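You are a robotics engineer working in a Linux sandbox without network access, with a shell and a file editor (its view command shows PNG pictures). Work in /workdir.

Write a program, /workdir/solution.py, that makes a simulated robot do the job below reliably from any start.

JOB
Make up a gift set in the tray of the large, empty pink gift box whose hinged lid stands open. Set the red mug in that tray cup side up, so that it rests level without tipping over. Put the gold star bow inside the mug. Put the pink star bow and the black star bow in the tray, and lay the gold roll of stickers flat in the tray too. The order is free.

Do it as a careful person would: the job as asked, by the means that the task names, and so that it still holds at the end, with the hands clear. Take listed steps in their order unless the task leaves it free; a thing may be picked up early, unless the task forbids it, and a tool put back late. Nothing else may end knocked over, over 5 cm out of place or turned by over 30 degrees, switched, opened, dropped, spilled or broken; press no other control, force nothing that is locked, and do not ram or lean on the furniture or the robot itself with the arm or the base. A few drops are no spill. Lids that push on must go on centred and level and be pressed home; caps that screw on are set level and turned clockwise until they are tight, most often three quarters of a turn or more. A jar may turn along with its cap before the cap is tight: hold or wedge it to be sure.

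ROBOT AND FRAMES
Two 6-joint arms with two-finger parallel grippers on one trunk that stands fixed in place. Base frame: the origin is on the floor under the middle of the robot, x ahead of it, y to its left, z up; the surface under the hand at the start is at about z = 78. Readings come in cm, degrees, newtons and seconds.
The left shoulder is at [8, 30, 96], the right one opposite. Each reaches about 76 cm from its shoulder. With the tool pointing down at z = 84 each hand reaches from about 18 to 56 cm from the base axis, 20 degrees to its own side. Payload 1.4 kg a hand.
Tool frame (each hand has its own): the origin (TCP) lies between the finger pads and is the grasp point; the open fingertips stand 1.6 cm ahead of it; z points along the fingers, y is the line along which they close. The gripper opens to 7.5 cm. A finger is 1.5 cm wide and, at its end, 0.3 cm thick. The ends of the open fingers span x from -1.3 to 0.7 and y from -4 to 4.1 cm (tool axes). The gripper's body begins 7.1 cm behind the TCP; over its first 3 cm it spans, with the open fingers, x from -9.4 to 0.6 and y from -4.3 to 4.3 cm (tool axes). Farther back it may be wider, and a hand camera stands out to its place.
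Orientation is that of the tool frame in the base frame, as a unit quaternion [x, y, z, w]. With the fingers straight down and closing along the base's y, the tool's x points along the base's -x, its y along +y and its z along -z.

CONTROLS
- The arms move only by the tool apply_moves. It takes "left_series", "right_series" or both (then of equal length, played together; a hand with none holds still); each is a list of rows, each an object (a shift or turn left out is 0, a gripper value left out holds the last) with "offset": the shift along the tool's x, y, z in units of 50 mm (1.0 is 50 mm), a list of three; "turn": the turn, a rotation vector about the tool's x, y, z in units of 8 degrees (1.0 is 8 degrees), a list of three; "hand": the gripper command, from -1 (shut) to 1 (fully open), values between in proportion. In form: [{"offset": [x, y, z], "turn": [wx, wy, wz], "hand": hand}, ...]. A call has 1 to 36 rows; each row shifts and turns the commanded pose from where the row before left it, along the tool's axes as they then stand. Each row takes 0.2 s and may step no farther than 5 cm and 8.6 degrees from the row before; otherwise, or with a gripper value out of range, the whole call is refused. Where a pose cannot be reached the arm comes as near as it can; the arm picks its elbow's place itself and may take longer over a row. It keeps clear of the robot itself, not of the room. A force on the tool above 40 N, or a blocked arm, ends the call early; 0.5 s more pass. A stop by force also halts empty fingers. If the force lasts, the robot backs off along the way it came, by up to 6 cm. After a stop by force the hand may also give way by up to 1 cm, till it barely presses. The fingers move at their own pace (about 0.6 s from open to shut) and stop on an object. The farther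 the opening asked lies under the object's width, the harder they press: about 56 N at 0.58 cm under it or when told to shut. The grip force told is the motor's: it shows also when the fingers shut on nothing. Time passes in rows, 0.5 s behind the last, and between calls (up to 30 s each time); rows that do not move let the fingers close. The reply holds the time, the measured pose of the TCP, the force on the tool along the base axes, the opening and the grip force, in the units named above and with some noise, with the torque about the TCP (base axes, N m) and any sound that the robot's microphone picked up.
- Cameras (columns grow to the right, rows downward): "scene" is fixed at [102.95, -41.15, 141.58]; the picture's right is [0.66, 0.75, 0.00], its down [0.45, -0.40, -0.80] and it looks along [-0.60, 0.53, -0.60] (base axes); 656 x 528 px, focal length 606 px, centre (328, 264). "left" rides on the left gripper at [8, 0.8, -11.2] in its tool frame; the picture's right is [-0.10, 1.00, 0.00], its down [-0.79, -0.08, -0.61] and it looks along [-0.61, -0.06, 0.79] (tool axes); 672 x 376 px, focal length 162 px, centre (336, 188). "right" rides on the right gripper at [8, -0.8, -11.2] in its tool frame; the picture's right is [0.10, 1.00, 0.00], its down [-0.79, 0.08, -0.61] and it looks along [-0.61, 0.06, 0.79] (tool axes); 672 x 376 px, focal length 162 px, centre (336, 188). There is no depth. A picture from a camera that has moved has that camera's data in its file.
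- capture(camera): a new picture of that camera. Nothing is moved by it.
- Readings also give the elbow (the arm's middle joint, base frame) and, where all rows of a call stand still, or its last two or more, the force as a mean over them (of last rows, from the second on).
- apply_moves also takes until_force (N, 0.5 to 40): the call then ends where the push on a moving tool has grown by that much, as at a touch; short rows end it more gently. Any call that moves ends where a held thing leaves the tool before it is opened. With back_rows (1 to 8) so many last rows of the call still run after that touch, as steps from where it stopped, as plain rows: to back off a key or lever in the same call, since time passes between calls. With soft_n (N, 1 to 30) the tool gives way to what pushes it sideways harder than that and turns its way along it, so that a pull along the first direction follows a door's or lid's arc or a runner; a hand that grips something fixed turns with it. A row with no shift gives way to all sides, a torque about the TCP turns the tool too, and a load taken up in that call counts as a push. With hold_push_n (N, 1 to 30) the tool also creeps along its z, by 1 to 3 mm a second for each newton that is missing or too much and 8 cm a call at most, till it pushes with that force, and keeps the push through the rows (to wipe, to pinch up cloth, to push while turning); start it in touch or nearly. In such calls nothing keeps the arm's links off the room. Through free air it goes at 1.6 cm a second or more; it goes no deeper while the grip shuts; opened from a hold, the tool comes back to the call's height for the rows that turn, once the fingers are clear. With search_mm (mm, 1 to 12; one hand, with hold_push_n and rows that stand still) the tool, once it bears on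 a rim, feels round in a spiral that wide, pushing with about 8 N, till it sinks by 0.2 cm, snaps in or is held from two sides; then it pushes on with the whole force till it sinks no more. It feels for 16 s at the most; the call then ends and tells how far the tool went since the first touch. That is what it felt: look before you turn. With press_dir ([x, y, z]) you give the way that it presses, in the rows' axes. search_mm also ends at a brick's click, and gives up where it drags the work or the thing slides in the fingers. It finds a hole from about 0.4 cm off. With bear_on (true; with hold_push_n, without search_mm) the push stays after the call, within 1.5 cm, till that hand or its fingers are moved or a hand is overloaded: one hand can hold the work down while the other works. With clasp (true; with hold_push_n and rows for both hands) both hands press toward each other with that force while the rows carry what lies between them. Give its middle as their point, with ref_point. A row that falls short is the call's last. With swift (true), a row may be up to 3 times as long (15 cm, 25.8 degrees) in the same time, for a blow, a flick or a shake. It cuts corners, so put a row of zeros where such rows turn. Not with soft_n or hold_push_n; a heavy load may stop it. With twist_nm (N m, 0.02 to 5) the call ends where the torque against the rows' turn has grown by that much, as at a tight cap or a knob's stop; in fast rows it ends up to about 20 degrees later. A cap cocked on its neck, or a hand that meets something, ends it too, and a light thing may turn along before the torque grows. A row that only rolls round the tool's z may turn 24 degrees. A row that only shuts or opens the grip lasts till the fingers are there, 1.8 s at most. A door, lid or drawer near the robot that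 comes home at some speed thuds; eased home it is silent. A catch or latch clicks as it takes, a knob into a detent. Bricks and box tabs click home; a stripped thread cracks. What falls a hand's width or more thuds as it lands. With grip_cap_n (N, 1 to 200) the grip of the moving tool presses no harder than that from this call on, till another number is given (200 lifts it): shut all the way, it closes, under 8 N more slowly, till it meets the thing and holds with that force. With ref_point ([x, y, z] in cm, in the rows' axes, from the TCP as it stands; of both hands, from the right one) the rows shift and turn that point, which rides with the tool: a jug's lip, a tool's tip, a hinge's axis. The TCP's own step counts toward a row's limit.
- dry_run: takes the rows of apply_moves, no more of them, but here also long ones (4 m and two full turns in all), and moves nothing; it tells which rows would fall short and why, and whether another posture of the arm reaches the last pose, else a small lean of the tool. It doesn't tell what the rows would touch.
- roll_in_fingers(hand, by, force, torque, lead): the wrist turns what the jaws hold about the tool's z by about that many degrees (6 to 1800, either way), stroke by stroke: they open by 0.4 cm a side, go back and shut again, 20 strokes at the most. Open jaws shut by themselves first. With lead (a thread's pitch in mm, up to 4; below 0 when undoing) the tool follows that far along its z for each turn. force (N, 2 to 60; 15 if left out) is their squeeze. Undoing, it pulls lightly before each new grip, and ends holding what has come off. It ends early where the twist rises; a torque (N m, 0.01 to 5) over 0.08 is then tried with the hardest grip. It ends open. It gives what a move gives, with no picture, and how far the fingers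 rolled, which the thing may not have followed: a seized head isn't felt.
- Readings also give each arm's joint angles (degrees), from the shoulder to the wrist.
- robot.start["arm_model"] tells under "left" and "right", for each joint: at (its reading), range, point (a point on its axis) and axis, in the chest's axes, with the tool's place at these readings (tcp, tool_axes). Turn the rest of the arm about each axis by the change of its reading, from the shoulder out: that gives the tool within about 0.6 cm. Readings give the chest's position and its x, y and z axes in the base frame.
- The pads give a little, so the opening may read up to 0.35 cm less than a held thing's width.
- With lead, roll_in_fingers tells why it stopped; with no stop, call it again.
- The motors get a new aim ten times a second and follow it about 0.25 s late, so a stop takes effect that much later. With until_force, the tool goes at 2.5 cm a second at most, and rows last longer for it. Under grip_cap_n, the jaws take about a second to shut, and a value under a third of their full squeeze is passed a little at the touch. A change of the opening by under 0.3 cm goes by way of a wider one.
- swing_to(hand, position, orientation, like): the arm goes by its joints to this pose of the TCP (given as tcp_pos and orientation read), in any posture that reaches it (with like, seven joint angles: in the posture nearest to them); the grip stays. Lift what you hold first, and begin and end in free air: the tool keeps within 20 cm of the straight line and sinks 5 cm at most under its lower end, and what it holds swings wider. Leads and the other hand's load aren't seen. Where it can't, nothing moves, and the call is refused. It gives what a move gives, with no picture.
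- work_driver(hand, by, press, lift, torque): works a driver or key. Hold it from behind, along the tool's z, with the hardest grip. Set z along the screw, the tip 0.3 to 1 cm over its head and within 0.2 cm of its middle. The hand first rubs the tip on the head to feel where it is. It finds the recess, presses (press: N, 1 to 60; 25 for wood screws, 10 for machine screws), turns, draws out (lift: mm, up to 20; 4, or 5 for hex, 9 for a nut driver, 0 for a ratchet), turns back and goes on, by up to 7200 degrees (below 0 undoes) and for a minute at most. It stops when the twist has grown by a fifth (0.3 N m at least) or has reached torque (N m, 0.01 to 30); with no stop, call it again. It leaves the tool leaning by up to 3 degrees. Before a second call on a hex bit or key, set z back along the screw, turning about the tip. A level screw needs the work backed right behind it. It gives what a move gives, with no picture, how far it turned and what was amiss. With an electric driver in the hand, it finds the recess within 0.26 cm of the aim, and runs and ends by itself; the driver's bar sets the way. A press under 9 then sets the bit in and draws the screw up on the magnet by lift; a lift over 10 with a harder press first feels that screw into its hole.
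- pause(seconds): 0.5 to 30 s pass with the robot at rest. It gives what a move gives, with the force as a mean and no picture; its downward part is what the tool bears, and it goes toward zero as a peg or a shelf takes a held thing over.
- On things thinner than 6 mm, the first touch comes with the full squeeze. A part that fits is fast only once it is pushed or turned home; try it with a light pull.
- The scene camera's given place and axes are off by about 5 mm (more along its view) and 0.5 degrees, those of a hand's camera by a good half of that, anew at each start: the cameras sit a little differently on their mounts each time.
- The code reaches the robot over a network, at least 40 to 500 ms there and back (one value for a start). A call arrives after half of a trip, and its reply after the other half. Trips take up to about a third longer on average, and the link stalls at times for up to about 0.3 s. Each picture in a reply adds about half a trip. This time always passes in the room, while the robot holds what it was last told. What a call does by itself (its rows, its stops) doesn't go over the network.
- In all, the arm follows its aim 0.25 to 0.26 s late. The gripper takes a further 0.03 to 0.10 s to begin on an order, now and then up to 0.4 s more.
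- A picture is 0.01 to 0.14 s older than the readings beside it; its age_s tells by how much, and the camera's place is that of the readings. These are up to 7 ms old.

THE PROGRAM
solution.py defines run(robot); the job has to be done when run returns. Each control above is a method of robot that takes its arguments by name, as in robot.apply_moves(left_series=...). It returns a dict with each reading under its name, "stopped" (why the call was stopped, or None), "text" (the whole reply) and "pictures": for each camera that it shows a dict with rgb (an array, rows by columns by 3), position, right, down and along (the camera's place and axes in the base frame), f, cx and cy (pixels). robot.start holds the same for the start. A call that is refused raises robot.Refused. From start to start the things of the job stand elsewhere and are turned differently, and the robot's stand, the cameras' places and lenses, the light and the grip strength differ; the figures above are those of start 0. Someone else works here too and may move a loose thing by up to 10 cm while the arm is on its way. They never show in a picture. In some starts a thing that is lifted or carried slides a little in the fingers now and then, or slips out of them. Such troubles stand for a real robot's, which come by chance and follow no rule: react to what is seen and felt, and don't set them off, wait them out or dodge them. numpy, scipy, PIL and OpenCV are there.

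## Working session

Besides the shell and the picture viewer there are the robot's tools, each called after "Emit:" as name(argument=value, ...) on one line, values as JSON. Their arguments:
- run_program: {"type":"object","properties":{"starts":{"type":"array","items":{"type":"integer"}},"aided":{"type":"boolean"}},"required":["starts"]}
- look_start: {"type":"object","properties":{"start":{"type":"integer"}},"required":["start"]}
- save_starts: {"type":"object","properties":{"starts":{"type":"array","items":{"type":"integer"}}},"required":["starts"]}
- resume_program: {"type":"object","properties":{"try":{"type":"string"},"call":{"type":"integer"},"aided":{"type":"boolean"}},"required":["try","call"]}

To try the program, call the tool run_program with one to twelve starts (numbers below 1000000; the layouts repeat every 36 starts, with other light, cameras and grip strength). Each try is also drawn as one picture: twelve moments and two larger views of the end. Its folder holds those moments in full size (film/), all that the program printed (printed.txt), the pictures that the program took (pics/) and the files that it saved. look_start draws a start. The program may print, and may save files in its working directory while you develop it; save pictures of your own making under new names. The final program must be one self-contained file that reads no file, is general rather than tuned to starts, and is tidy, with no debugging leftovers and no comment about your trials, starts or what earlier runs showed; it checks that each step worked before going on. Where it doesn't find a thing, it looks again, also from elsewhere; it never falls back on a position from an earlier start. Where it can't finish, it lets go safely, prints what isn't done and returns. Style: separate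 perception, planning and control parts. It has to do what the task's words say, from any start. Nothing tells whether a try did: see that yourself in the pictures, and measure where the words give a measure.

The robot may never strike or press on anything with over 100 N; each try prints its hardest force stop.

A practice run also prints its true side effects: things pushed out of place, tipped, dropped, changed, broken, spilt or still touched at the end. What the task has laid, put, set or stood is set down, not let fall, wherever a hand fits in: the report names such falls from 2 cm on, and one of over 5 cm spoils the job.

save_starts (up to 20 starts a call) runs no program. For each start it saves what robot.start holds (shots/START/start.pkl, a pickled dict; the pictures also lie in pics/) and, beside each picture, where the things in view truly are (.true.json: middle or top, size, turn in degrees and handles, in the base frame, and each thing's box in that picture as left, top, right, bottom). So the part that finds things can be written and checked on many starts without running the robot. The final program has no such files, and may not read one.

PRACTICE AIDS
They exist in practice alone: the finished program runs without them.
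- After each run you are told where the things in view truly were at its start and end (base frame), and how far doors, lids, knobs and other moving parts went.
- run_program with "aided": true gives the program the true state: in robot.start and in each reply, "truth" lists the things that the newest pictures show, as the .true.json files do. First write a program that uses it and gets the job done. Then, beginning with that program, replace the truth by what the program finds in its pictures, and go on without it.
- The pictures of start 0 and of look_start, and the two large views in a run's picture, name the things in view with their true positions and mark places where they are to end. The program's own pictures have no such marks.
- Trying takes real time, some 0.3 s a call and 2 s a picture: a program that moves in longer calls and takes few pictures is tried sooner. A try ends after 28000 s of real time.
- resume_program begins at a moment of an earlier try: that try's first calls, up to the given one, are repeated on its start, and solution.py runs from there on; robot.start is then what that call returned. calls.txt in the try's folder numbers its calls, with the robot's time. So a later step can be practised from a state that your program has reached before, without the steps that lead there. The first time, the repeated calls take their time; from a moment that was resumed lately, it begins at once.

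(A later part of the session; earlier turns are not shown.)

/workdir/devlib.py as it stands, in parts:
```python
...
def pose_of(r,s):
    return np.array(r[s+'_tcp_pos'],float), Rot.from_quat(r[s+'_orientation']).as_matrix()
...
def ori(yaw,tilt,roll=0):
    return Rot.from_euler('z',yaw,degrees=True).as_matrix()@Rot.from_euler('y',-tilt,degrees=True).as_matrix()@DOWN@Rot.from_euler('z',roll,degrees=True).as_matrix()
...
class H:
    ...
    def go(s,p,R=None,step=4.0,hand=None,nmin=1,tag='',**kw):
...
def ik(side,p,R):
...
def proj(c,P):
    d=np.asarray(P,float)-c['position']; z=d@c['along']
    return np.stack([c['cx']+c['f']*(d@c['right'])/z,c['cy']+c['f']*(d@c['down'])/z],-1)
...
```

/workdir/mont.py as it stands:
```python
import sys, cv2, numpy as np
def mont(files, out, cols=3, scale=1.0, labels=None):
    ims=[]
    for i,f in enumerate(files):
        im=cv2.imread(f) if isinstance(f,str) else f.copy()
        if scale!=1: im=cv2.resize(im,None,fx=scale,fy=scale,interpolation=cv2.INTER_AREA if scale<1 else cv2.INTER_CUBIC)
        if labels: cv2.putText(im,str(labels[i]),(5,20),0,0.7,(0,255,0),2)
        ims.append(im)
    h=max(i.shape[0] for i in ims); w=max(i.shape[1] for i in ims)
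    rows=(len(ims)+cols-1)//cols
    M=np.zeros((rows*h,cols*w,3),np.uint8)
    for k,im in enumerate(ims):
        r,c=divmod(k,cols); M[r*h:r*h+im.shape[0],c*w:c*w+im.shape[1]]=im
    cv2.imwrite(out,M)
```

View /workdir/v/a.png

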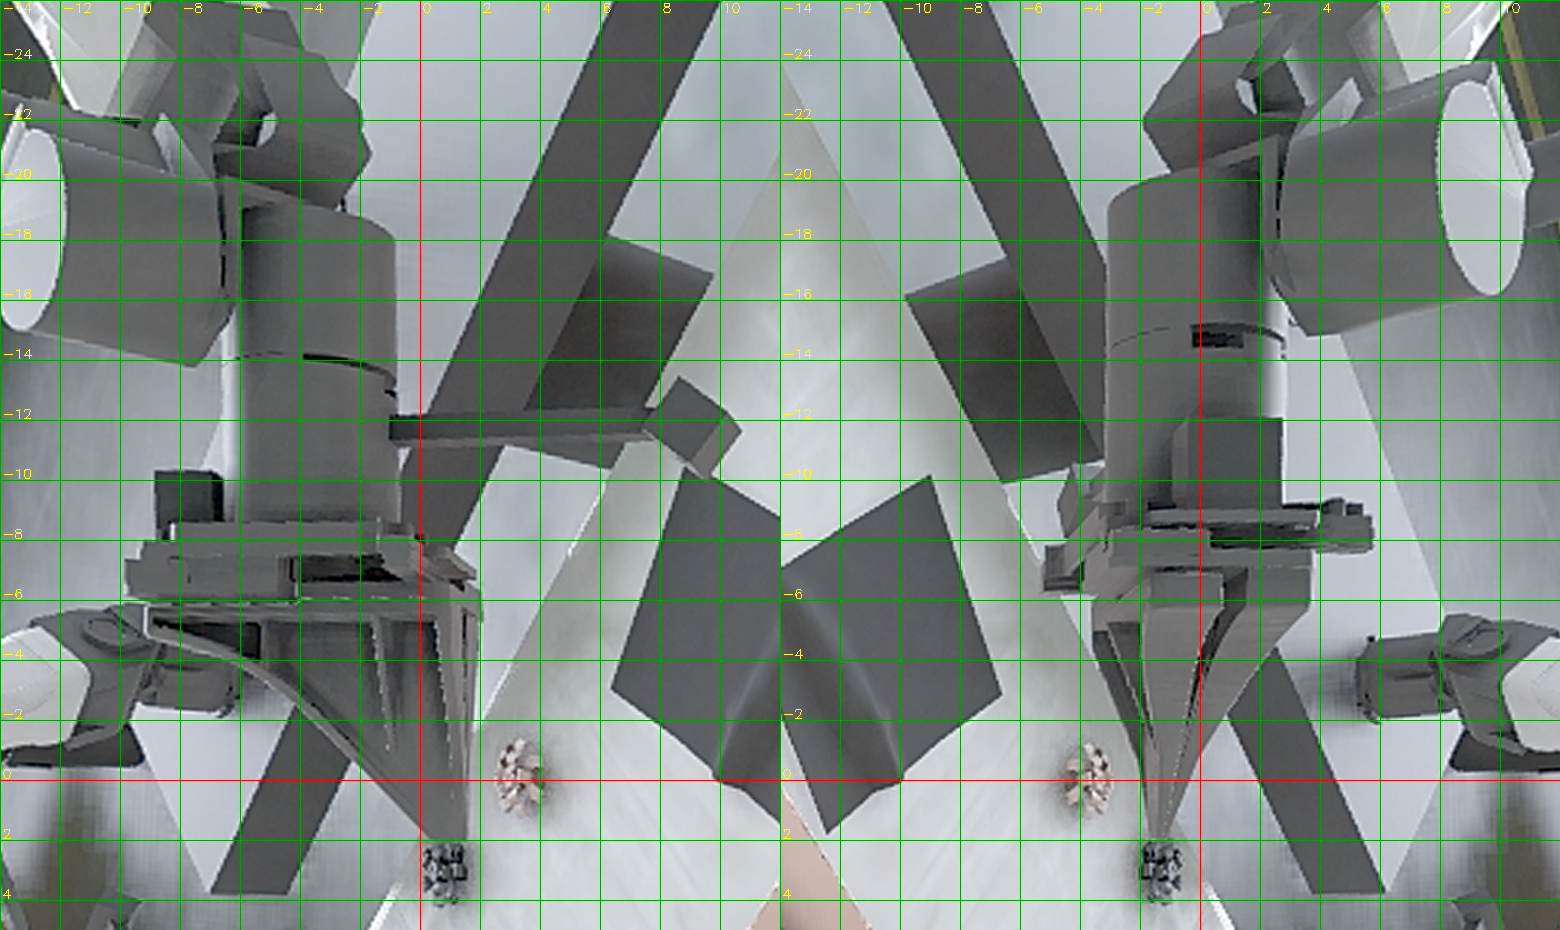

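```bash
cd /workdir; cat devlib.py > solution.py; cat >> solution.py <<'E'
def run(robot):
    h=H(robot,'left')
    log=[]
    T={t['name']+str(i):t for i,t in enumerate(robot.start['truth'])}
    for p,R in [([44,28,92],ori(0,0)),([44,28,92],ori(0,10)),([50,25,95],ori(0,20)),([50,25,100],ori(0,30)),([50,22,97],ori(0,20)),([50,25,95],ori(0,20)),([48,15,93],ori(-20,10)),([48,15,93],ori(20,10)),([48,15,93],ori(-60,10)),([42,5,93],ori(-35,0)),([55,5,97],ori(-25,30)),([62,8,98],ori(-20,40)),([40,30,92],ori(60,0)),([40,30,92],ori(-60,0)),([44,28,92],ori(0,0))]:
        q,D=ik('left',np.array(p),R); print(q)
        r=h.go(p,R,nmin=3)
        c=robot.capture(camera='left')
        log.append((r,c))
    pickle.dump(log,open('log.pkl','wb'))
E
```

```text
(no output)
```

Emit:
run_program(starts=[0,7,12], aided=true)

```text
start 0: the program ran to its end; ended at 30 s after 30 calls; force stops 0; side effects: none; picture: runs/005_start0/film.png
truly, at the start (base frame, cm): mug middle [60.0, 21.9, 82.7], turned 25.0 degrees; pink large magnetic gift box tray top [72.0, -9.0, 78.2], turned -92.0 degrees; star bow middle [40.2, 42.5, 78.9], turned 168.0 degrees; star bow middle [32.6, 16.4, 78.9], turned -68.0 degrees; star bow middle [30.4, 27.0, 78.9], turned 9.0 degrees; seal sticker roll middle [49.4, -18.6, 79.5], turned -152.0 degrees; cord offcut middle [41.9, -27.0, 78.2]; black rag middle [42.4, -3.0, 78.2]; ribbon spool middle [63.0, 59.0, 79.4], turned -164.0 degrees; large magnetic gift box middle [72.0, -9.0, 81.5], turned -92.0 degrees; gold magnetic gift box ribbon tab middle [80.8, 25.0, 79.3], turned to 0.0 degrees (shut -150.0, open 150.0)
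truly, at the end (base frame, cm): mug middle [60.0, 21.9, 82.7], turned 25.0 degrees; pink large magnetic gift box tray top [72.0, -9.0, 78.2], turned -92.0 degrees; star bow middle [40.2, 42.5, 78.9], turned 168.0 degrees; star bow middle [32.6, 16.4, 78.9], turned -68.0 degrees; star bow middle [30.4, 27.0, 78.9], turned 9.0 degrees; seal sticker roll middle [49.4, -18.6, 79.5], turned -152.0 degrees; cord offcut middle [41.9, -27.0, 78.2]; black rag middle [42.4, -3.0, 78.2]; ribbon spool middle [63.0, 59.0, 79.4], turned -164.0 degrees; gold magnetic gift box ribbon tab middle [80.8, 25.0, 79.3], turned to 0.0 degrees (shut -150.0, open 150.0); large magnetic gift box middle [72.0, -9.0, 81.5], turned -92.0 degrees; gold magnetic gift box lid middle [85.8, 25.0, 82.9], turned to -0.0 degrees (shut 0.0, open 125.0); magnetic gift box middle [87.0, 25.0, 80.5], turned -90.0 degrees
truly, parts that move: gold magnetic gift box ribbon tab turns from -150 (shut) to 150 (open) degrees: 0 at the start, 0 to 0 on the way, 0 at the end; gold magnetic gift box lid turns from 0 (shut) to 125 (open) degrees: -0 at the start, -0 to -0 on the way, -0 at the end; pink sliding gift box ribbon tab turns from -150 (shut) to 150 (open) degrees: -0 at the start, -0 to -0 on the way, -0 at the end; pink large magnetic gift box lid turns from 0 (shut) to 125 (open) degrees: 125 at the start, 125 to 125 on the way, 125 at the end; pink large magnetic gift box ribbon tab turns from -150 (shut) to 150 (open) degrees: -124.6 at the start, -124.6 to -124.6 on the way, -124.6 at the end
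0.19] rot [-0.1  0.8  0.1] F [7.0, 0.9, 2.1] w 7.49 0.0 stop None []
[ 6.71923433 29.53757123 73.95424188 56.63476979 92.2934619   6.31739483]
 left t 4.2 cmd [50. 25. 95.] err [-0.41  0.36  0.05] rot [-0.2  0.3 -0.3] F [-5.9, 0.8, -2.7] w 7.49 0.0 stop None []
[ 7.21688123 19.9785493  78.75773977 51.46065013 93.60127732  6.25825916]
 left t 5.5 cmd [ 50.  25. 100.] err [-0.03  0.19 -0.34] rot [-0.1  0.7  0.1] F [3.7, 0.3, 0.8] w 7.49 0.1 stop None []
[10.67507036 31.04401855 67.07840295 62.1969126  93.63243497 10.04480149]
 left t 6.9 cmd [50. 22. 97.] err [-0.08  0.13  0.16] rot [ 0.  -0.3 -0.1] F [-10.4, 3.0, -4.1] w 7.49 0.1 stop None []
[ 6.71923433 29.53757123 73.95424188 56.63476979 92.2934619   6.31739483]
 left t 8.3 cmd [50. 25. 95.] err [ 0.1  -0.02 -0.18] rot [0.3 0.5 0.1] F [3.7, -0.8, 1.4] w 7.49 0.0 stop None []
[19.66466574 41.83987102 57.92532463 70.23497216 89.94177014 -0.33023989]
 left t 9.6 cmd [48. 15. 93.] err [0.09 0.24 0.14] rot [ 0.1 -0.7  0.5] F [-7.1, 2.3, -1.7] w 7.49 0.0 stop None []
[18.50056141 41.69457701 58.07462112 72.37395629 96.2057926  38.07398485]
 left t 11.6 cmd [48. 15. 93.] err [ 0.11 -0.21  0.13] rot [-0.3 -0.4 -0.5] F [3.8, -1.8, 0.8] w 7.49 0.1 stop None []
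[ 20.82409748  41.68997756  58.07950541  72.44696687  83.70231617
 -38.7470479 ]
 left t 14.6 cmd [48. 15. 93.] err [0.03 0.24 0.  ] rot [0.3 0.  0.5] F [-2.9, 1.8, -1.1] w 7.49 0.0 stop None []
[34.7981     55.53382006 34.25756557 90.20861437 90.         -0.2019    ]
 left t 16.4 cmd [42.  5. 93.] err [-0.24  0.14  0.3 ] rot [-0.5 -0.4 -0.1] F [3.1, -2.1, 1.5] w 7.49 0.1 stop None []
[27.21238124 52.11948036 33.62323354 64.27578283 91.10598444  1.9162164 ]
 left t 18.1 cmd [55.  5. 97.] err [-0.05 -0.42  0.07] rot [-0.1 -0.  -0.6] F [8.5, -4.7, 2.8] w 7.49 0.0 stop None []
None
 left t 19.9 cmd [62.  8. 98.] err [-0.12 -0.04 -0.5 ] rot [0.2 0.4 0.2] F [6.6, -3.3, 0.7] w 7.49 0.2 stop None []
[-6.0089832  21.33744763 92.85447647 65.8080759  90.         53.9910168 ]
 left t 23.1 cmd [40. 30. 92.] err [ 0.19  0.01 -0.04] rot [ 0.3  0.4 -0.3] F [0.2, -1.0, -0.6] w 7.49 0.0 stop None []
[  6.0089832   21.33744763  92.85447647  65.8080759   90.
 -53.9910168 ]
 left t 27.0 cmd [40. 30. 92.] err [ 0.12  0.08 -0.26] rot [0.2 0.6 0.7] F [7.0, -0.3, 0.9] w 7.49 0.1 stop None []
[ 2.70062934 35.36974169 71.80557107 72.82468723 90.          2.70062934]
 left t 29.6 cmd [44. 28. 92.] err [ 0.11 -0.16  0.2 ] rot [ 0.  -0.5 -0.3] F [3.1, -1.2, 0.7] w 7.49 0.0 stop None []

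start 7: the program ran to its end; ended at 32 s after 30 calls; force stops 0; side effects: none; picture: runs/005_start7/film.png
truly, at the start (base frame, cm): mug middle [61.1, 20.3, 82.7], turned -104.0 degrees; pink large magnetic gift box tray top [72.0, -9.0, 78.2], turned -92.0 degrees; star bow middle [49.9, 38.1, 78.9], turned -76.0 degrees; star bow middle [44.2, 27.1, 78.9], turned 60.0 degrees; star bow middle [33.2, 15.2, 78.9], turned 108.0 degrees; seal sticker roll middle [51.6, -17.6, 79.5], turned 124.0 degrees; cord offcut middle [41.9, -27.0, 78.2]; black rag middle [42.4, -3.0, 78.2]; ribbon spool middle [63.0, 59.0, 79.4], turned -164.0 degrees; large magnetic gift box middle [72.0, -9.0, 81.5], turned -92.0 degrees; gold magnetic gift box ribbon tab middle [80.8, 25.0, 79.3], turned to 0.0 degrees (shut -150.0, open 150.0)
truly, at the end (base frame, cm): mug middle [61.1, 20.3, 82.7], turned -104.0 degrees; pink large magnetic gift box tray top [72.0, -9.0, 78.2], turned -92.0 degrees; star bow middle [49.9, 38.1, 78.9], turned -76.0 degrees; star bow middle [44.2, 27.1, 78.9], turned 60.0 degrees; star bow middle [33.2, 15.2, 78.9], turned 108.0 degrees; seal sticker roll middle [51.6, -17.6, 79.5], turned 124.0 degrees; cord offcut middle [41.9, -27.0, 78.2]; black rag middle [42.4, -3.0, 78.2]; ribbon spool middle [63.0, 59.0, 79.4], turned -164.0 degrees; gold magnetic gift box ribbon tab middle [80.8, 25.0, 79.3], turned to 0.0 degrees (shut -150.0, open 150.0); large magnetic gift box middle [72.0, -9.0, 81.5], turned -92.0 degrees; gold magnetic gift box lid middle [85.8, 25.0, 82.9], turned to -0.0 degrees (shut 0.0, open 125.0); magnetic gift box middle [87.0, 25.0, 80.5], turned -90.0 degrees
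truly, parts that move: gold magnetic gift box ribbon tab turns from -150 (shut) to 150 (open) degrees: 0 at the start, 0 to 0 on the way, 0 at the end; gold magnetic gift box lid turns from 0 (shut) to 125 (open) degrees: -0 at the start, -0 to -0 on the way, -0 at the end; pink sliding gift box ribbon tab turns from -150 (shut) to 150 (open) degrees: -0 at the start, -0 to -0 on the way, -0 at the end; pink large magnetic gift box lid turns from 0 (shut) to 125 (open) degrees: 125 at the start, 125 to 125 on the way, 125 at the end; pink large magnetic gift box ribbon tab turns from -150 (shut) to 150 (open) degrees: -124.6 at the start, -124.6 to -124.6 on the way, -124.6 at the end
[-0.1  0.5 -0.2] F [5.6, -0.7, 0.9] w 7.49 0.1 stop None []
[ 6.71923433 29.53757123 73.95424188 56.63476979 92.2934619   6.31739483]
 left t 4.5 cmd [50. 25. 95.] err [-0.15  0.13  0.26] rot [-0.3  0.1 -0.1] F [3.6, 0.5, 2.0] w 7.49 0.0 stop None []
[ 7.21688123 19.9785493  78.75773977 51.46065013 93.60127732  6.25825916]
 left t 6.0 cmd [ 50.  25. 100.] err [ 0.09  0.01 -0.3 ] rot [-0.1  0.7 -0.1] F [5.0, 0.0, 2.2] w 7.49 0.0 stop None []
[10.67507036 31.04401855 67.07840295 62.1969126  93.63243497 10.04480149]
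 left t 7.6 cmd [50. 22. 97.] err [-0.02  0.17  0.2 ] rot [-0.2 -0.3  0.2] F [1.1, 0.1, 1.0] w 7.49 0.0 stop None []
[ 6.71923433 29.53757123 73.95424188 56.63476979 92.2934619   6.31739483]
 left t 9.1 cmd [50. 25. 95.] err [-0.01 -0.08 -0.51] rot [0.2 0.8 0.6] F [7.2, -0.6, 1.1] w 7.49 0.0 stop None []
[19.66466574 41.83987102 57.92532463 70.23497216 89.94177014 -0.33023989]
 left t 10.6 cmd [48. 15. 93.] err [-0.2   0.16  0.25] rot [ 0.3 -0.1  0.6] F [-10.0, 3.0, -3.9] w 7.49 0.0 stop None []
[18.50056141 41.69457701 58.07462112 72.37395629 96.2057926  38.07398485]
 left t 12.9 cmd [48. 15. 93.] err [-0.02 -0.25  0.18] rot [-0.  -0.4 -0.5] F [4.4, -1.2, 2.6] w 7.49 0.0 stop None []
[ 20.82409748  41.68997756  58.07950541  72.44696687  83.70231617
 -38.7470479 ]
 left t 16.0 cmd [48. 15. 93.] err [0.17 0.23 0.05] rot [ 0.1 -0.4  0.7] F [-5.7, 2.2, -1.7] w 7.49 0.1 stop None []
[34.7981     55.53382006 34.25756557 90.20861437 90.         -0.2019    ]
 left t 17.7 cmd [42.  5. 93.] err [-0.21 -0.01  0.18] rot [-0.7 -0.7 -0.2] F [5.7, -4.3, 2.7] w 7.49 0.1 stop None []
[27.21238124 52.11948036 33.62323354 64.27578283 91.10598444  1.9162164 ]
 left t 19.8 cmd [55.  5. 97.] err [-0.13 -0.2  -0.54] rot [ 0.3  0.7 -0.6] F [-8.2, 4.3, -3.8] w 7.49 0.0 stop None []
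None
 left t 21.4 cmd [62.  8. 98.] err [-0.29  0.   -1.09] rot [ 0.3  1.5 -0.1] F [7.4, -2.9, -0.1] w 7.49 0.1 stop None []
[-6.0089832  21.33744763 92.85447647 65.8080759  90.         53.9910168 ]
 left t 24.7 cmd [40. 30. 92.] err [ 0.15  0.08 -0.3 ] rot [ 0.4  0.4 -0.3] F [3.7, 1.1, 0.2] w 7.49 0.0 stop None []
[  6.0089832   21.33744763  92.85447647  65.8080759   90.
 -53.9910168 ]
 left t 28.9 cmd [40. 30. 92.] err [-0.11  0.13 -0.25] rot [0.2 0.7 0.5] F [-3.9, 1.1, -1.5] w 7.49 0.0 stop None []
[ 2.70062934 35.36974169 71.80557107 72.82468723 90.          2.70062934]
 left t 31.4 cmd [44. 28. 92.] err [-0.05 -0.1   0.15] rot [ 0.  -0.1 -0.5] F [-6.3, -0.5, -1.6] w 7.49 0.1 stop None []

start 12: the program ran to its end; ended at 28 s after 30 calls; force stops 0; side effects: none; picture: runs/005_start12/film.png
truly, at the start (base frame, cm): mug middle [68.3, 22.1, 82.7], turned 56.0 degrees; pink large magnetic gift box tray top [72.0, -9.0, 78.2], turned -92.0 degrees; star bow middle [54.2, 19.2, 78.9], turned 138.0 degrees; star bow middle [44.2, 14.9, 78.9], turned 74.0 degrees; star bow middle [36.6, 28.1, 78.9], turned -101.0 degrees; seal sticker roll middle [49.2, -19.9, 79.5], turned -91.0 degrees; cord offcut middle [41.9, -27.0, 78.2]; black rag middle [42.4, -3.0, 78.2]; ribbon spool middle [63.0, 59.0, 79.4], turned -164.0 degrees; large magnetic gift box middle [72.0, -9.0, 81.5], turned -92.0 degrees; gold magnetic gift box ribbon tab middle [80.8, 25.0, 79.3], turned to 0.0 degrees (shut -150.0, open 150.0)
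truly, at the end (base frame, cm): mug middle [68.3, 22.1, 82.7], turned 56.0 degrees; pink large magnetic gift box tray top [72.0, -9.0, 78.2], turned -92.0 degrees; star bow middle [54.2, 19.2, 78.9], turned 138.0 degrees; star bow middle [44.2, 14.9, 78.9], turned 74.0 degrees; star bow middle [36.6, 28.1, 78.9], turned -101.0 degrees; seal sticker roll middle [49.2, -19.9, 79.5], turned -91.0 degrees; cord offcut middle [41.9, -27.0, 78.2]; black rag middle [42.4, -3.0, 78.2]; ribbon spool middle [63.0, 59.0, 79.4], turned -164.0 degrees; gold magnetic gift box ribbon tab middle [80.8, 25.0, 79.3], turned to 0.0 degrees (shut -150.0, open 150.0); large magnetic gift box middle [72.0, -9.0, 81.5], turned -92.0 degrees; gold magnetic gift box lid middle [85.8, 25.0, 82.9], turned to -0.0 degrees (shut 0.0, open 125.0)
truly, parts that move: gold magnetic gift box ribbon tab turns from -150 (shut) to 150 (open) degrees: 0 at the start, 0 to 0 on the way, 0 at the end; gold magnetic gift box lid turns from 0 (shut) to 125 (open) degrees: -0 at the start, -0 to -0 on the way, -0 at the end; pink sliding gift box ribbon tab turns from -150 (shut) to 150 (open) degrees: -0 at the start, -0 to -0 on the way, -0 at the end; pink large magnetic gift box lid turns from 0 (shut) to 125 (open) degrees: 125 at the start, 125 to 125 on the way, 125 at the end; pink large magnetic gift box ribbon tab turns from -150 (shut) to 150 (open) degrees: -124.6 at the start, -124.6 to -124.6 on the way, -124.6 at the end
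  0.7 -0. ] F [0.6, -0.1, -1.0] w 7.51 0.1 stop None []
[ 6.71923433 29.53757123 73.95424188 56.63476979 92.2934619   6.31739483]
 left t 3.8 cmd [50. 25. 95.] err [-0.23  0.11  0.15] rot [-0.1  0.3 -0.5] F [-7.9, 1.2, -2.8] w 7.51 0.1 stop None []
[ 7.21688123 19.9785493  78.75773977 51.46065013 93.60127732  6.25825916]
 left t 5.1 cmd [ 50.  25. 100.] err [ 0.05 -0.01 -0.34] rot [-0.2  0.9 -0.2] F [8.9, -0.7, 3.6] w 7.51 0.1 stop None []
[10.67507036 31.04401855 67.07840295 62.1969126  93.63243497 10.04480149]
 left t 6.4 cmd [50. 22. 97.] err [-0.12  0.19  0.13] rot [ 0.  -0.6 -0.2] F [-10.0, 2.1, -4.5] w 7.51 0.1 stop None []
[ 6.71923433 29.53757123 73.95424188 56.63476979 92.2934619   6.31739483]
 left t 7.7 cmd [50. 25. 95.] err [-0.1  -0.03 -0.33] rot [0.5 0.8 0.4] F [3.4, -0.9, 1.3] w 7.51 0.0 stop None []
[19.66466574 41.83987102 57.92532463 70.23497216 89.94177014 -0.33023989]
 left t 8.9 cmd [48. 15. 93.] err [0.01 0.17 0.24] rot [ 0.2 -0.6  0.5] F [-8.5, 2.5, -3.0] w 7.51 0.0 stop None []
[18.50056141 41.69457701 58.07462112 72.37395629 96.2057926  38.07398485]
 left t 10.9 cmd [48. 15. 93.] err [-0.07 -0.19  0.07] rot [-0.2 -0.  -0.6] F [-7.8, 2.5, -3.8] w 7.51 0.0 stop None []
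[ 20.82409748  41.68997756  58.07950541  72.44696687  83.70231617
 -38.7470479 ]
 left t 14.0 cmd [48. 15. 93.] err [0.15 0.17 0.23] rot [ 0.1 -0.4  0.4] F [4.7, -1.0, 1.8] w 7.51 0.0 stop None []
[34.7981     55.53382006 34.25756557 90.20861437 90.         -0.2019    ]
 left t 15.4 cmd [42.  5. 93.] err [-0.08  0.19  0.15] rot [-0.8 -0.5 -0. ] F [-9.2, 6.9, -2.9] w 7.51 0.1 stop None []
[27.21238124 52.11948036 33.62323354 64.27578283 91.10598444  1.9162164 ]
 left t 17.1 cmd [55.  5. 97.] err [-0.06 -0.13 -0.66] rot [ 0.6  0.8 -0.5] F [11.0, -5.8, 3.7] w 7.51 0.0 stop None []
None
 left t 18.4 cmd [62.  8. 98.] err [-0.1   0.07  0.03] rot [-0.  -0.1  0.1] F [-8.5, 2.7, -1.4] w 7.51 0.0 stop None []
[-6.0089832  21.33744763 92.85447647 65.8080759  90.         53.9910168 ]
 left t 21.6 cmd [40. 30. 92.] err [-0.06  0.01 -0.3 ] rot [ 0.5  0.4 -0.2] F [-4.6, -0.2, -2.0] w 7.51 0.1 stop None []
[  6.0089832   21.33744763  92.85447647  65.8080759   90.
 -53.9910168 ]
 left t 25.4 cmd [40. 30. 92.] err [-0.04  0.09 -0.29] rot [0.1 0.7 0.8] F [1.9, -1.0, -1.7] w 7.51 0.1 stop None []
[ 2.70062934 35.36974169 71.80557107 72.82468723 90.          2.70062934]
 left t 27.7 cmd [44. 28. 92.] err [-0.1  -0.08  0.18] rot [ 0.  -0.1 -0.6] F [-8.6, 0.7, -1.5] w 7.51 0.1 stop None []
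```

```bash
cd /workdir; python3 -c "
from devlib import *; from mont import *
L=pickle.load(open('runs/005_start7/log.pkl','rb'))
ims=[]
for k in [0,2,3,8,10,11]:
    r,cc=L[k]; c=cc['pictures']['left']
    im=c['rgb'][...,::-1].copy()
    for t in cc['truth']:
        if 'box' in t and 'centre' in t:
            b=t['box']; cv2.rectangle(im,tuple(b[:2]),tuple(b[2:]),(255,0,255),1)
            cv2.circle(im,tuple(np.int32(proj(c,t['centre']))),2,(0,255,0),-1)
    ims.append(im)
mont(ims,'v/a.png',2,1.2)
print(L[0][1]['truth'][:3])
"
```

```text
[{'name': 'mug', 'centre': [61.1, 20.3, 82.7], 'size': [11.6, 7.8, 9.5], 'yaw': -104.0, 'tilt': 0, 'foot_top_z': [78.0, 87.5], 'handles': [[59.7, 15.1, 83.5]]}, {'name': 'pink large magnetic gift box tray', 'top': [72.0, -9.0, 78.2], 'size': [33.5, 24.2], 'yaw': -92.0}, {'name': 'star bow', 'centre': [49.9, 38.1, 78.9], 'size': [5.2, 5.2, 1.9], 'yaw': -76.0, 'tilt': 0, 'foot_top_z': [78.0, 79.9]}]
```

View /workdir/v/a.png

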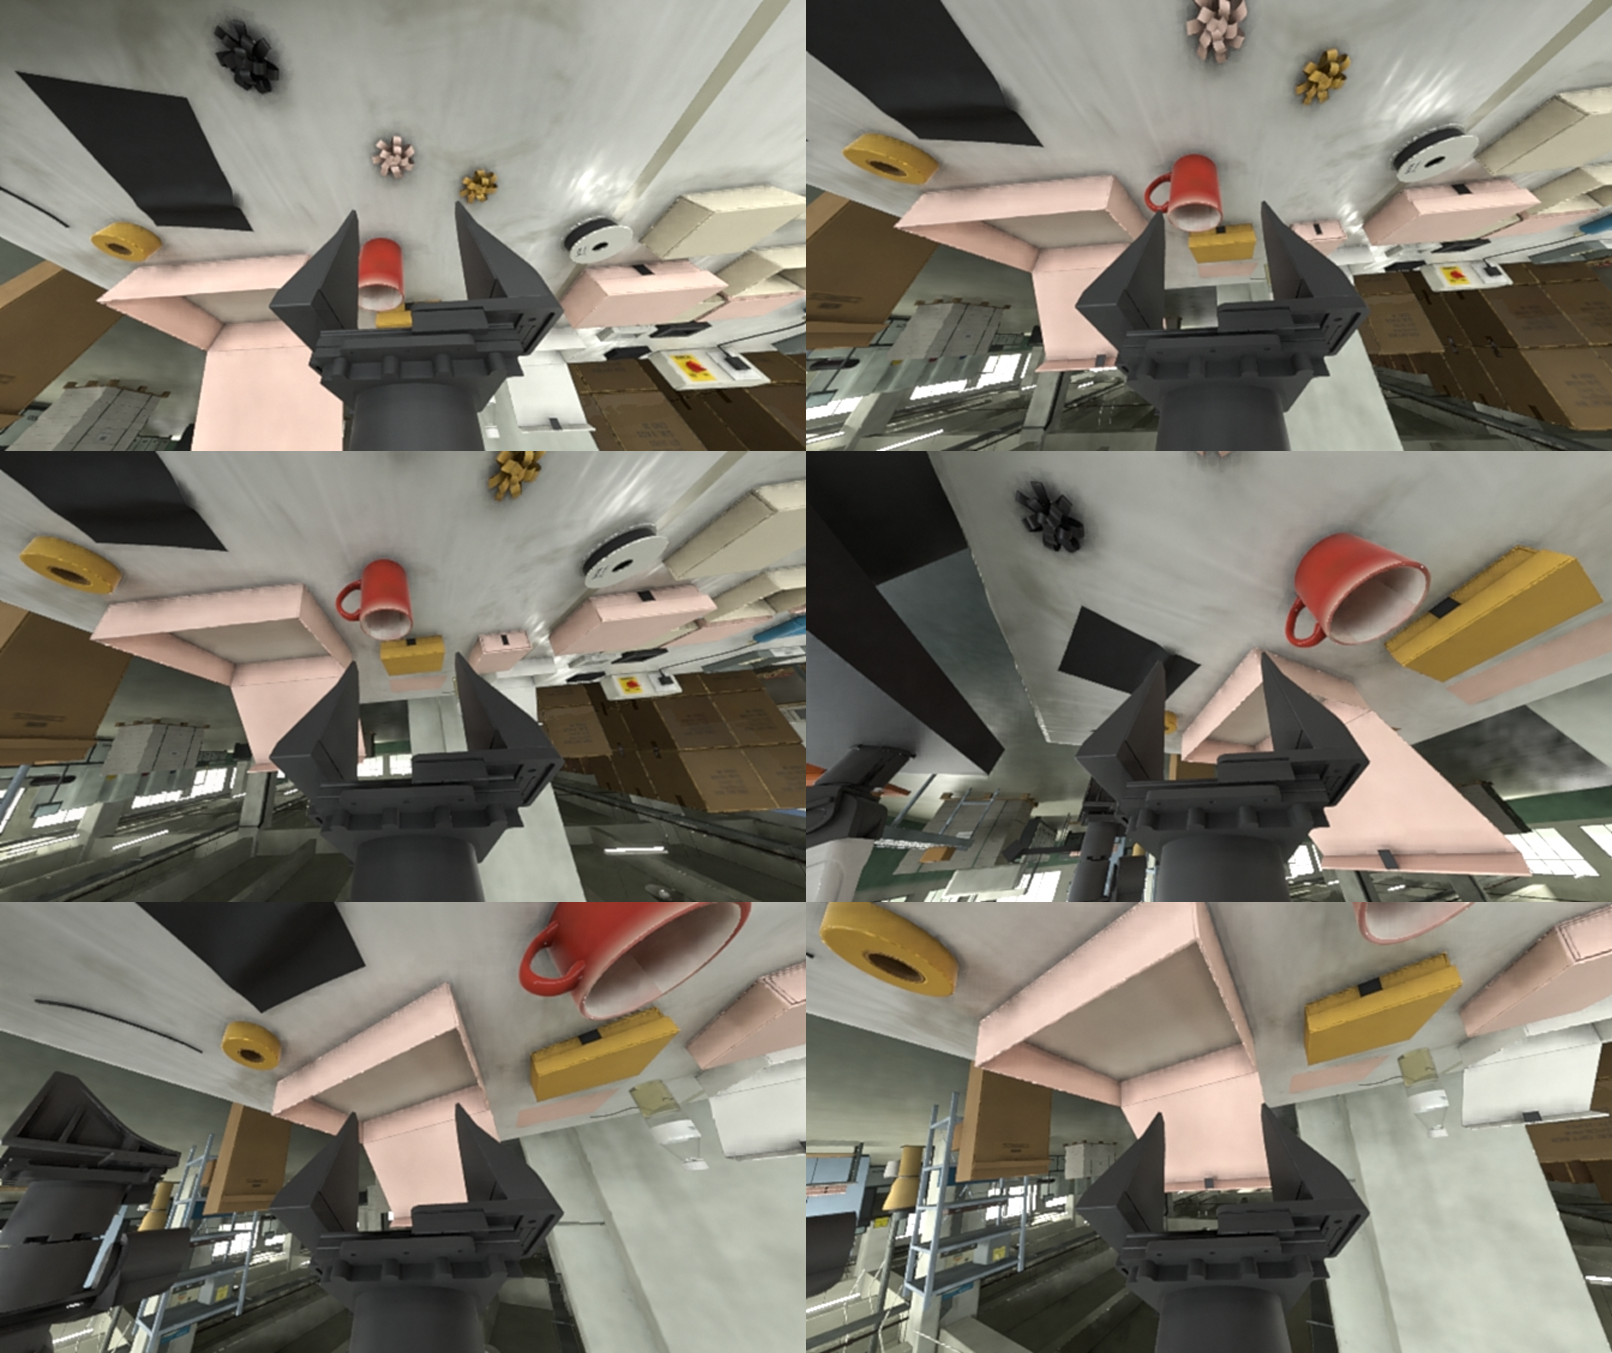

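```bash
cd /workdir; cat > pnp0.py <<'E'
from devlib import *; import json
from scipy.optimize import least_squares
th=np.linspace(0,2*np.pi,90)
def cyl(c,r,z0,z1,r1=None):
    r1=r if r1 is None else r1
    return np.r_[np.c_[c[0]+r*np.cos(th),c[1]+r*np.sin(th),z0+0*th],np.c_[c[0]+r1*np.cos(th),c[1]+r1*np.sin(th),z1+0*th]]
def moved(c,x,about):
    Q=Rot.from_rotvec(np.radians(x[:3])).as_matrix(); d=dict(c)
    for k in('right','down','along'): d[k]=Q@c[k]
    d['position']=about+x[3:6]+Q@(c['position']-about); return d
for i in range(0,36):
  s=pickle.load(open(f'shots/{i}/start.pkl','rb'))
  for side in ['left']:
    c=s['pictures'][side]; T=json.load(open(f'shots/{i}/pics/000_{side}.true.json'))['things']; p,R=pose_of(s,side)
    obs=[]
    for t in T:
        if 'box' not in t: continue
        if t['name']=='star bow': P=cyl(t['centre'],2.5,78.6,79.6,1.7)
        elif t['name'] in('seal sticker roll','ribbon spool'): P=cyl(t['centre'],t['size'][0]/2,*t['foot_top_z'])
        elif t['name']=='black rag': P=np.array(t['corners'])
        else: continue
        obs.append((P,np.array(t['box'],float)))
    def res(x):
        d=moved(c,x,p); o=[]
        for P,b in obs:
            if ((P-d['position'])@d['along']).min()<2: o.append(np.zeros(4)); continue
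            u=proj(d,P); e=np.r_[u.min(0),u.max(0)]-b-[0,0,1,1]
            e[(b<=1)|(b>=[999,999,670,374])]=0; o.append(e)
        return np.r_[np.concatenate(o),x[:3]/10,x[3:]/2]
    x=np.zeros(6)
    for fs in (8,3,1): x=least_squares(res,x,loss='cauchy',f_scale=fs).x
    e=res(x)[:-6]
    if (abs(e[e!=0])<1.5).sum()>=12: print(i,side,np.round(x,1),(abs(e[e!=0])<1.5).sum(),(e!=0).sum(), c['f'])
E
python3 pnp0.py
```

```text
0 left [-1.2 -0.6  2.1 -0.2  0.2 -0.5] 16 24 162.1
2 left [ 1.3 -3.   0.4 -0.4  0.1 -0.5] 17 22 162.1
3 left [ 0.1 -0.1 -2.2  0.1 -0.4 -0.4] 15 23 162.1
5 left [ 2.5 -3.5 -0.6 -0.5 -0.1 -0.9] 17 22 162.1
7 left [ 0.6 -2.6 -1.6 -0.5 -0.3 -0.4] 17 24 162.1
10 left [ 0.7 -2.9 -1.5 -0.3  0.1 -0.2] 15 21 162.1
11 left [-0.1 -0.2  2.1 -0.  -0.2 -0.5] 12 18 162.1
12 left [ 0.7 -2.1 -0.9  0.1 -0.1 -0.8] 17 23 162.1
13 left [-1.6  1.1 -1.2 -0.1  0.  -0.3] 19 22 162.1
14 left [ 1.1 -2.5 -2.5 -0.6 -0.2 -1.5] 16 22 162.1
16 left [-0.5  1.3 -0.5  0.3  0.  -0.2] 14 22 162.1
17 left [-1.9 -2.7 -2.8  0.2 -0.3 -0.6] 17 24 162.1
21 left [-1.6 -1.2  2.6  0.1  0.  -0.1] 17 23 162.1
23 left [-1.3 -3.3  1.  -0.5  0.4 -0.8] 12 19 162.1
26 left [ 0.3 -4.   0.3 -0.8 -0.1  0. ] 19 24 162.1
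27 left [-0.1  0.9 -4.7 -0.4  0.1 -0.1] 18 24 162.1
28 left [-2.6  2.8  3.5  0.6 -1.3 -0.7] 16 20 162.1
30 left [ 2.6  1.4 -2.3  0.1 -0.3  0.1] 17 24 162.1
32 left [-0.1  1.5 -1.1  0.4 -0.6  0.1] 13 18 162.1
33 left [-1.   3.8 -1.  -0.1 -0.  -0. ] 14 20 162.1
35 left [ 1.6 -4.6 -3.4 -0.3 -0.2 -1.2] 12 18 162.1
```

```bash
cd /workdir; cat >> devlib.py <<'E'
import builtins
_lf=None
def quiet():
    global _lf
    _lf=open('log.txt','w')
    def pr(*a,**k): builtins.print(*a,file=_lf,flush=True)
    globals()['print']=pr
def find(r,name,near=None):
    L=[t for t in r['truth'] if t['name']==name]
    if near is not None: L.sort(key=lambda t:np.hypot(t['centre'][0]-near[0],t['centre'][1]-near[1]))
    return L[0] if L else None
def az(side,p): return np.degrees(np.arctan2(p[1]-(30 if side=='left' else -30),p[0]-6))
def wid(w): return w/3.75-1
E
cat devlib.py > solution.py; cat >> solution.py <<'E'
def run(robot):
    quiet()
    h=H(robot,'left')
    b=np.array(find(robot.start,'star bow',(40,42))['centre']); m=np.array(find(robot.start,'mug')['centre'])
    def snap(tag,*cams):
        for c in cams:
            r=robot.capture(camera=c)
        print(tag,[(t['name'],t['centre'],t.get('tilt')) for t in r['truth'] if t['name'] in('mug','star bow') ])
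    R=ori(az('left',b),22)
    h.go([b[0],b[1],85],R)
    for z in [82,80.6,80.2,79.8,79.4,79.0,78.6,78.2]:
        h.go([b[0],b[1],z],R,step=0.5)
    snap('down','left')
    h.go([b[0],b[1],80.0],R,step=0.5)
    r=h.go(h.p,hand=-1,grip_cap_n=10); print(r['text'])
    snap('closed','left')
    h.go([b[0],b[1],93],R)
    snap('lifted','left')
    R=ori(az('left',m),22)
    h.go([m[0],m[1],91],R)
    snap('over','left','scene')
    for z in [89,88,87.5,87,86.5,86,85.5,85]:
        r=h.go([m[0],m[1],z],R,step=0.5)
        if r['left_tcp_pos'][2]-z>0.9: break
    snap('in','left','scene')
    r=h.go(h.p,hand=wid(r['left_grip_width']+0.7),nmin=3); print(r['text'])
    snap('open','left')
    h.go([m[0],m[1],93],R)
    snap('up','left','scene')
E
```

```text
(no output)
```

Emit:
run_program(starts=[0], aided=true)

```text
start 0: the program ran to its end; ended at 31 s after 33 calls; force stops 0; side effects: none; picture: runs/006_start0/film.png
truly, at the start (base frame, cm): mug middle [60.0, 21.9, 82.7], turned 25.0 degrees; pink large magnetic gift box tray top [72.0, -9.0, 78.2], turned -92.0 degrees; star bow middle [40.2, 42.5, 78.9], turned 168.0 degrees; star bow middle [32.6, 16.4, 78.9], turned -68.0 degrees; star bow middle [30.4, 27.0, 78.9], turned 9.0 degrees; seal sticker roll middle [49.4, -18.6, 79.5], turned -152.0 degrees; cord offcut middle [41.9, -27.0, 78.2]; black rag middle [42.4, -3.0, 78.2]; ribbon spool middle [63.0, 59.0, 79.4], turned -164.0 degrees; large magnetic gift box middle [72.0, -9.0, 81.5], turned -92.0 degrees; gold magnetic gift box ribbon tab middle [80.8, 25.0, 79.3], turned to 0.0 degrees (shut -150.0, open 150.0)
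truly, at the end (base frame, cm): mug middle [60.1, 21.9, 82.7], turned 25.0 degrees; pink large magnetic gift box tray top [72.0, -9.0, 78.2], turned -92.0 degrees; star bow middle [34.6, 47.9, 78.9], turned 175.0 degrees; star bow middle [32.6, 16.4, 78.9], turned -68.0 degrees; star bow middle [30.4, 27.0, 78.9], turned 9.0 degrees; seal sticker roll middle [49.4, -18.6, 79.5], turned -152.0 degrees; cord offcut middle [41.9, -27.0, 78.2]; gold magnetic gift box ribbon tab middle [80.8, 25.0, 79.3], turned to 0.0 degrees (shut -150.0, open 150.0); gold magnetic gift box lid middle [85.8, 25.0, 82.9], turned to -0.0 degrees (shut 0.0, open 125.0); black rag middle [42.4, -3.0, 78.2]; magnetic gift box middle [87.0, 25.0, 80.5], turned -90.0 degrees; large magnetic gift box middle [72.0, -9.0, 81.5], turned -92.0 degrees; pink sliding gift box ribbon tab middle [83.4, 49.0, 80.3], turned to -0.0 degrees (shut -150.0, open 150.0); ribbon spool middle [63.0, 59.0, 79.4], turned -164.0 degrees; pink sliding gift box drawer middle [90.8, 49.0, 79.8], slid to -0.0 (shut 0.0, open 10.0); sliding gift box middle [91.0, 49.0, 80.7], turned -90.0 degrees
truly, parts that move: gold magnetic gift box ribbon tab turns from -150 (shut) to 150 (open) degrees: 0 at the start, 0 to 0 on the way, 0 at the end; pink sliding gift box ribbon tab turns from -150 (shut) to 150 (open) degrees: -0 at the start, -0 to -0 on the way, -0 at the end; pink magnetic gift box ribbon tab turns from -150 (shut) to 150 (open) degrees: 0 at the start, 0 to 0 on the way, 0 at the end; gold magnetic gift box lid turns from 0 (shut) to 125 (open) degrees: -0 at the start, -0 to -0 on the way, -0 at the end; pink sliding gift box drawer slides from 0 (shut) to 100 (open) mm: -0 at the start, -0 to -0 on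 the way, -0 at the end
```

```bash
cd /workdir; grep -v -E "^(right_|chest|left_(el|joint|mom|ori|tcp|ft))" runs/006_start0/log.txt | cut -c1-200; python3 -c "
from mont import *; import glob
f=sorted(glob.glob('runs/006_start0/pics/*left.png'))[1:]
mont([cv2.imread(x)[40:300,186:486] for x in f],'v/a.png',4,1.3,[x[-12:-9] for x in f])"
```

```text
 left t 1.4 cmd [40.2 42.5 85. ] err [ 0.02  0.34 -0.43] rot [ 0.   0.6 -0.1] F [4.3, 2.0, -0.5] w 7.49 0.0 stop None []
 left t 3.2 cmd [40.2 42.5 82. ] err [0.17 0.3  0.53] rot [ 0.2 -0.4 -0.1] F [0.1, 0.7, 2.2] w 7.49 0.1 stop None []
 left t 4.4 cmd [40.2 42.5 80.6] err [0.12 0.25 0.45] rot [ 0.2 -0.4 -0.1] F [-1.6, -0.8, 1.0] w 7.49 0.1 stop None []
 left t 5.2 cmd [40.2 42.5 80.2] err [0.11 0.28 0.52] rot [ 0.3 -0.4 -0.1] F [0.3, -0.2, 2.7] w 7.49 0.0 stop None []
 left t 6.0 cmd [40.2 42.5 79.8] err [0.05 0.24 0.44] rot [ 0.3 -0.3  0. ] F [-0.4, 0.5, 1.8] w 7.49 0.1 stop None []
 left t 6.8 cmd [40.2 42.5 79.4] err [0.19 0.23 0.56] rot [ 0.3 -0.4  0. ] F [0.4, 0.4, 4.4] w 7.49 0.0 stop None []
 left t 7.6 cmd [40.2 42.5 79. ] err [0.19 0.22 0.93] rot [ 0.3 -0.5 -0.1] F [2.4, -0.7, 7.3] w 7.48 0.0 stop None []
 left t 8.4 cmd [40.2 42.5 78.6] err [0.15 0.31 1.25] rot [ 0.5 -0.5  0.1] F [-2.7, -1.2, 9.7] w 7.48 0.1 stop None []
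 left t 9.2 cmd [40.2 42.5 78.2] err [0.16 0.28 1.6 ] rot [ 0.8 -0.5  0.3] F [-2.8, -1.5, 12.9] w 7.48 0.0 stop None []
down [('mug', [60.0, 21.9, 82.7], 0), ('star bow', [34.6, 47.9, 78.9], 0), ('star bow', [32.6, 16.4, 78.9], 0), ('star bow', [30.4, 27.0, 78.9], 0)]
 left t 10.8 cmd [40.2 42.5 80. ] err [ 0.16  0.31 -0.01] rot [ 0.8 -0.5  0.3] F [1.0, 0.6, 0.0] w 7.49 0.0 stop None []
 left t 16.2 cmd [40.2 42.5 80. ] err [-0.08  0.06 -0.09] rot [0.2 0.  0.1] F [2.0, 0.8, -0.3] w 0.01 5.1 stop None []
t: 16.2
left_mean force: [1.04, 0.38, -0.78]
left_grip_width: 0.01
left_grasp_force: 5.1
left joints allow a turn about the tool's z of: [120.0, -120.0]
closed [('mug', [60.0, 21.9, 82.7], 0), ('star bow', [34.6, 47.9, 78.9], 0), ('star bow', [32.6, 16.4, 78.9], 0), ('star bow', [30.4, 27.0, 78.9], 0)]
 left t 17.8 cmd [40.2 42.5 93. ] err [-0.14  0.06 -0.32] rot [-0.2  0.8  0.2] F [-3.4, -1.7, -2.4] w 0.01 5.2 stop None []
lifted [('mug', [60.0, 21.9, 82.7], 0), ('star bow', [34.6, 47.9, 78.9], 0), ('star bow', [32.6, 16.4, 78.9], 0), ('star bow', [30.4, 27.0, 78.9], 0)]
 left t 20.1 cmd [60.  21.9 91. ] err [ 0.35 -0.01  1.26] rot [-0.1 -1.4  0.7] F [-7.7, 1.2, 0.0] w 0.01 5.5 stop None []
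over [('mug', [60.0, 21.9, 82.7], 0), ('star bow', [34.6, 47.9, 78.9], 0), ('star bow', [32.6, 16.4, 78.9], 0), ('star bow', [30.4, 27.0, 78.9], 0)]
 left t 21.8 cmd [60.  21.9 89. ] err [-0.37  0.06 -0.77] rot [0.1 1.3 0.5] F [10.5, -2.0, 1.6] w 0.01 5.5 stop None []
 left t 22.9 cmd [60.  21.9 88. ] err [-0.33  0.02 -0.83] rot [0.1 1.3 0.5] F [8.5, -1.2, 1.4] w 0.01 5.3 stop None []
 left t 23.7 cmd [60.  21.9 87.5] err [-0.34 -0.01 -0.75] rot [0.2 1.4 0.5] F [8.6, -0.9, 0.4] w 0.01 5.0 stop None []
 left t 24.5 cmd [60.  21.9 87. ] err [-0.27  0.01 -0.45] rot [0.1 1.2 0.5] F [15.0, -3.3, 2.0] w 0.01 4.5 stop None []
 left t 25.3 cmd [60.  21.9 86.5] err [-0.27  0.03 -0.03] rot [0.1 0.9 0.5] F [8.2, -2.1, 2.5] w 0.01 4.8 stop None []
 left t 26.1 cmd [60.  21.9 86. ] err [-0.18 -0.01  0.04] rot [0.1 0.5 0.4] F [7.3, -1.7, 1.5] w 0.01 5.5 stop None []
 left t 26.9 cmd [60.  21.9 85.5] err [-0.24  0.06  0.01] rot [-0.   0.7  0.5] F [6.9, -1.5, 1.4] w 0.01 5.1 stop None []
 left t 27.8 cmd [60.  21.9 85. ] err [-0.2   0.    0.14] rot [0.  0.6 0.3] F [6.4, -0.7, 1.7] w 0.01 5.4 stop None []
in [('mug', [60.3, 21.9, 82.8], 4), ('star bow', [34.6, 47.9, 78.9], 0), ('star bow', [32.6, 16.4, 78.9], 0), ('star bow', [30.4, 27.0, 78.9], 0)]
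 left t 29.5 cmd [60.  21.9 85. ] err [-0.17  0.   -0.02] rot [0.  0.5 0.2] F [4.9, 0.1, 1.8] w 0.81 0.0 stop None []
t: 29.5
left_mean force: [6.67, -1.24, 1.37]
left_grip_width: 0.81
left_grasp_force: 0.0
left joints allow a turn about the tool's z of: [120.0, -120.0]
open [('mug', [60.5, 22.2, 82.9], 6), ('star bow', [34.6, 47.9, 78.9], 0), ('star bow', [32.6, 16.4, 78.9], 0), ('star bow', [30.4, 27.0, 78.9], 0)]
 left t 30.6 cmd [60.  21.9 93. ] err [ 0.11 -0.03 -0.65] rot [-0.2 -0.9  0.2] F [-8.1, 1.8, -1.9] w 0.81 0.1 stop None []
up [('mug', [60.1, 21.9, 82.7], 0), ('star bow', [34.6, 47.9, 78.9], 0), ('star bow', [32.6, 16.4, 78.9], 0), ('star bow', [30.4, 27.0, 78.9], 0)]
```

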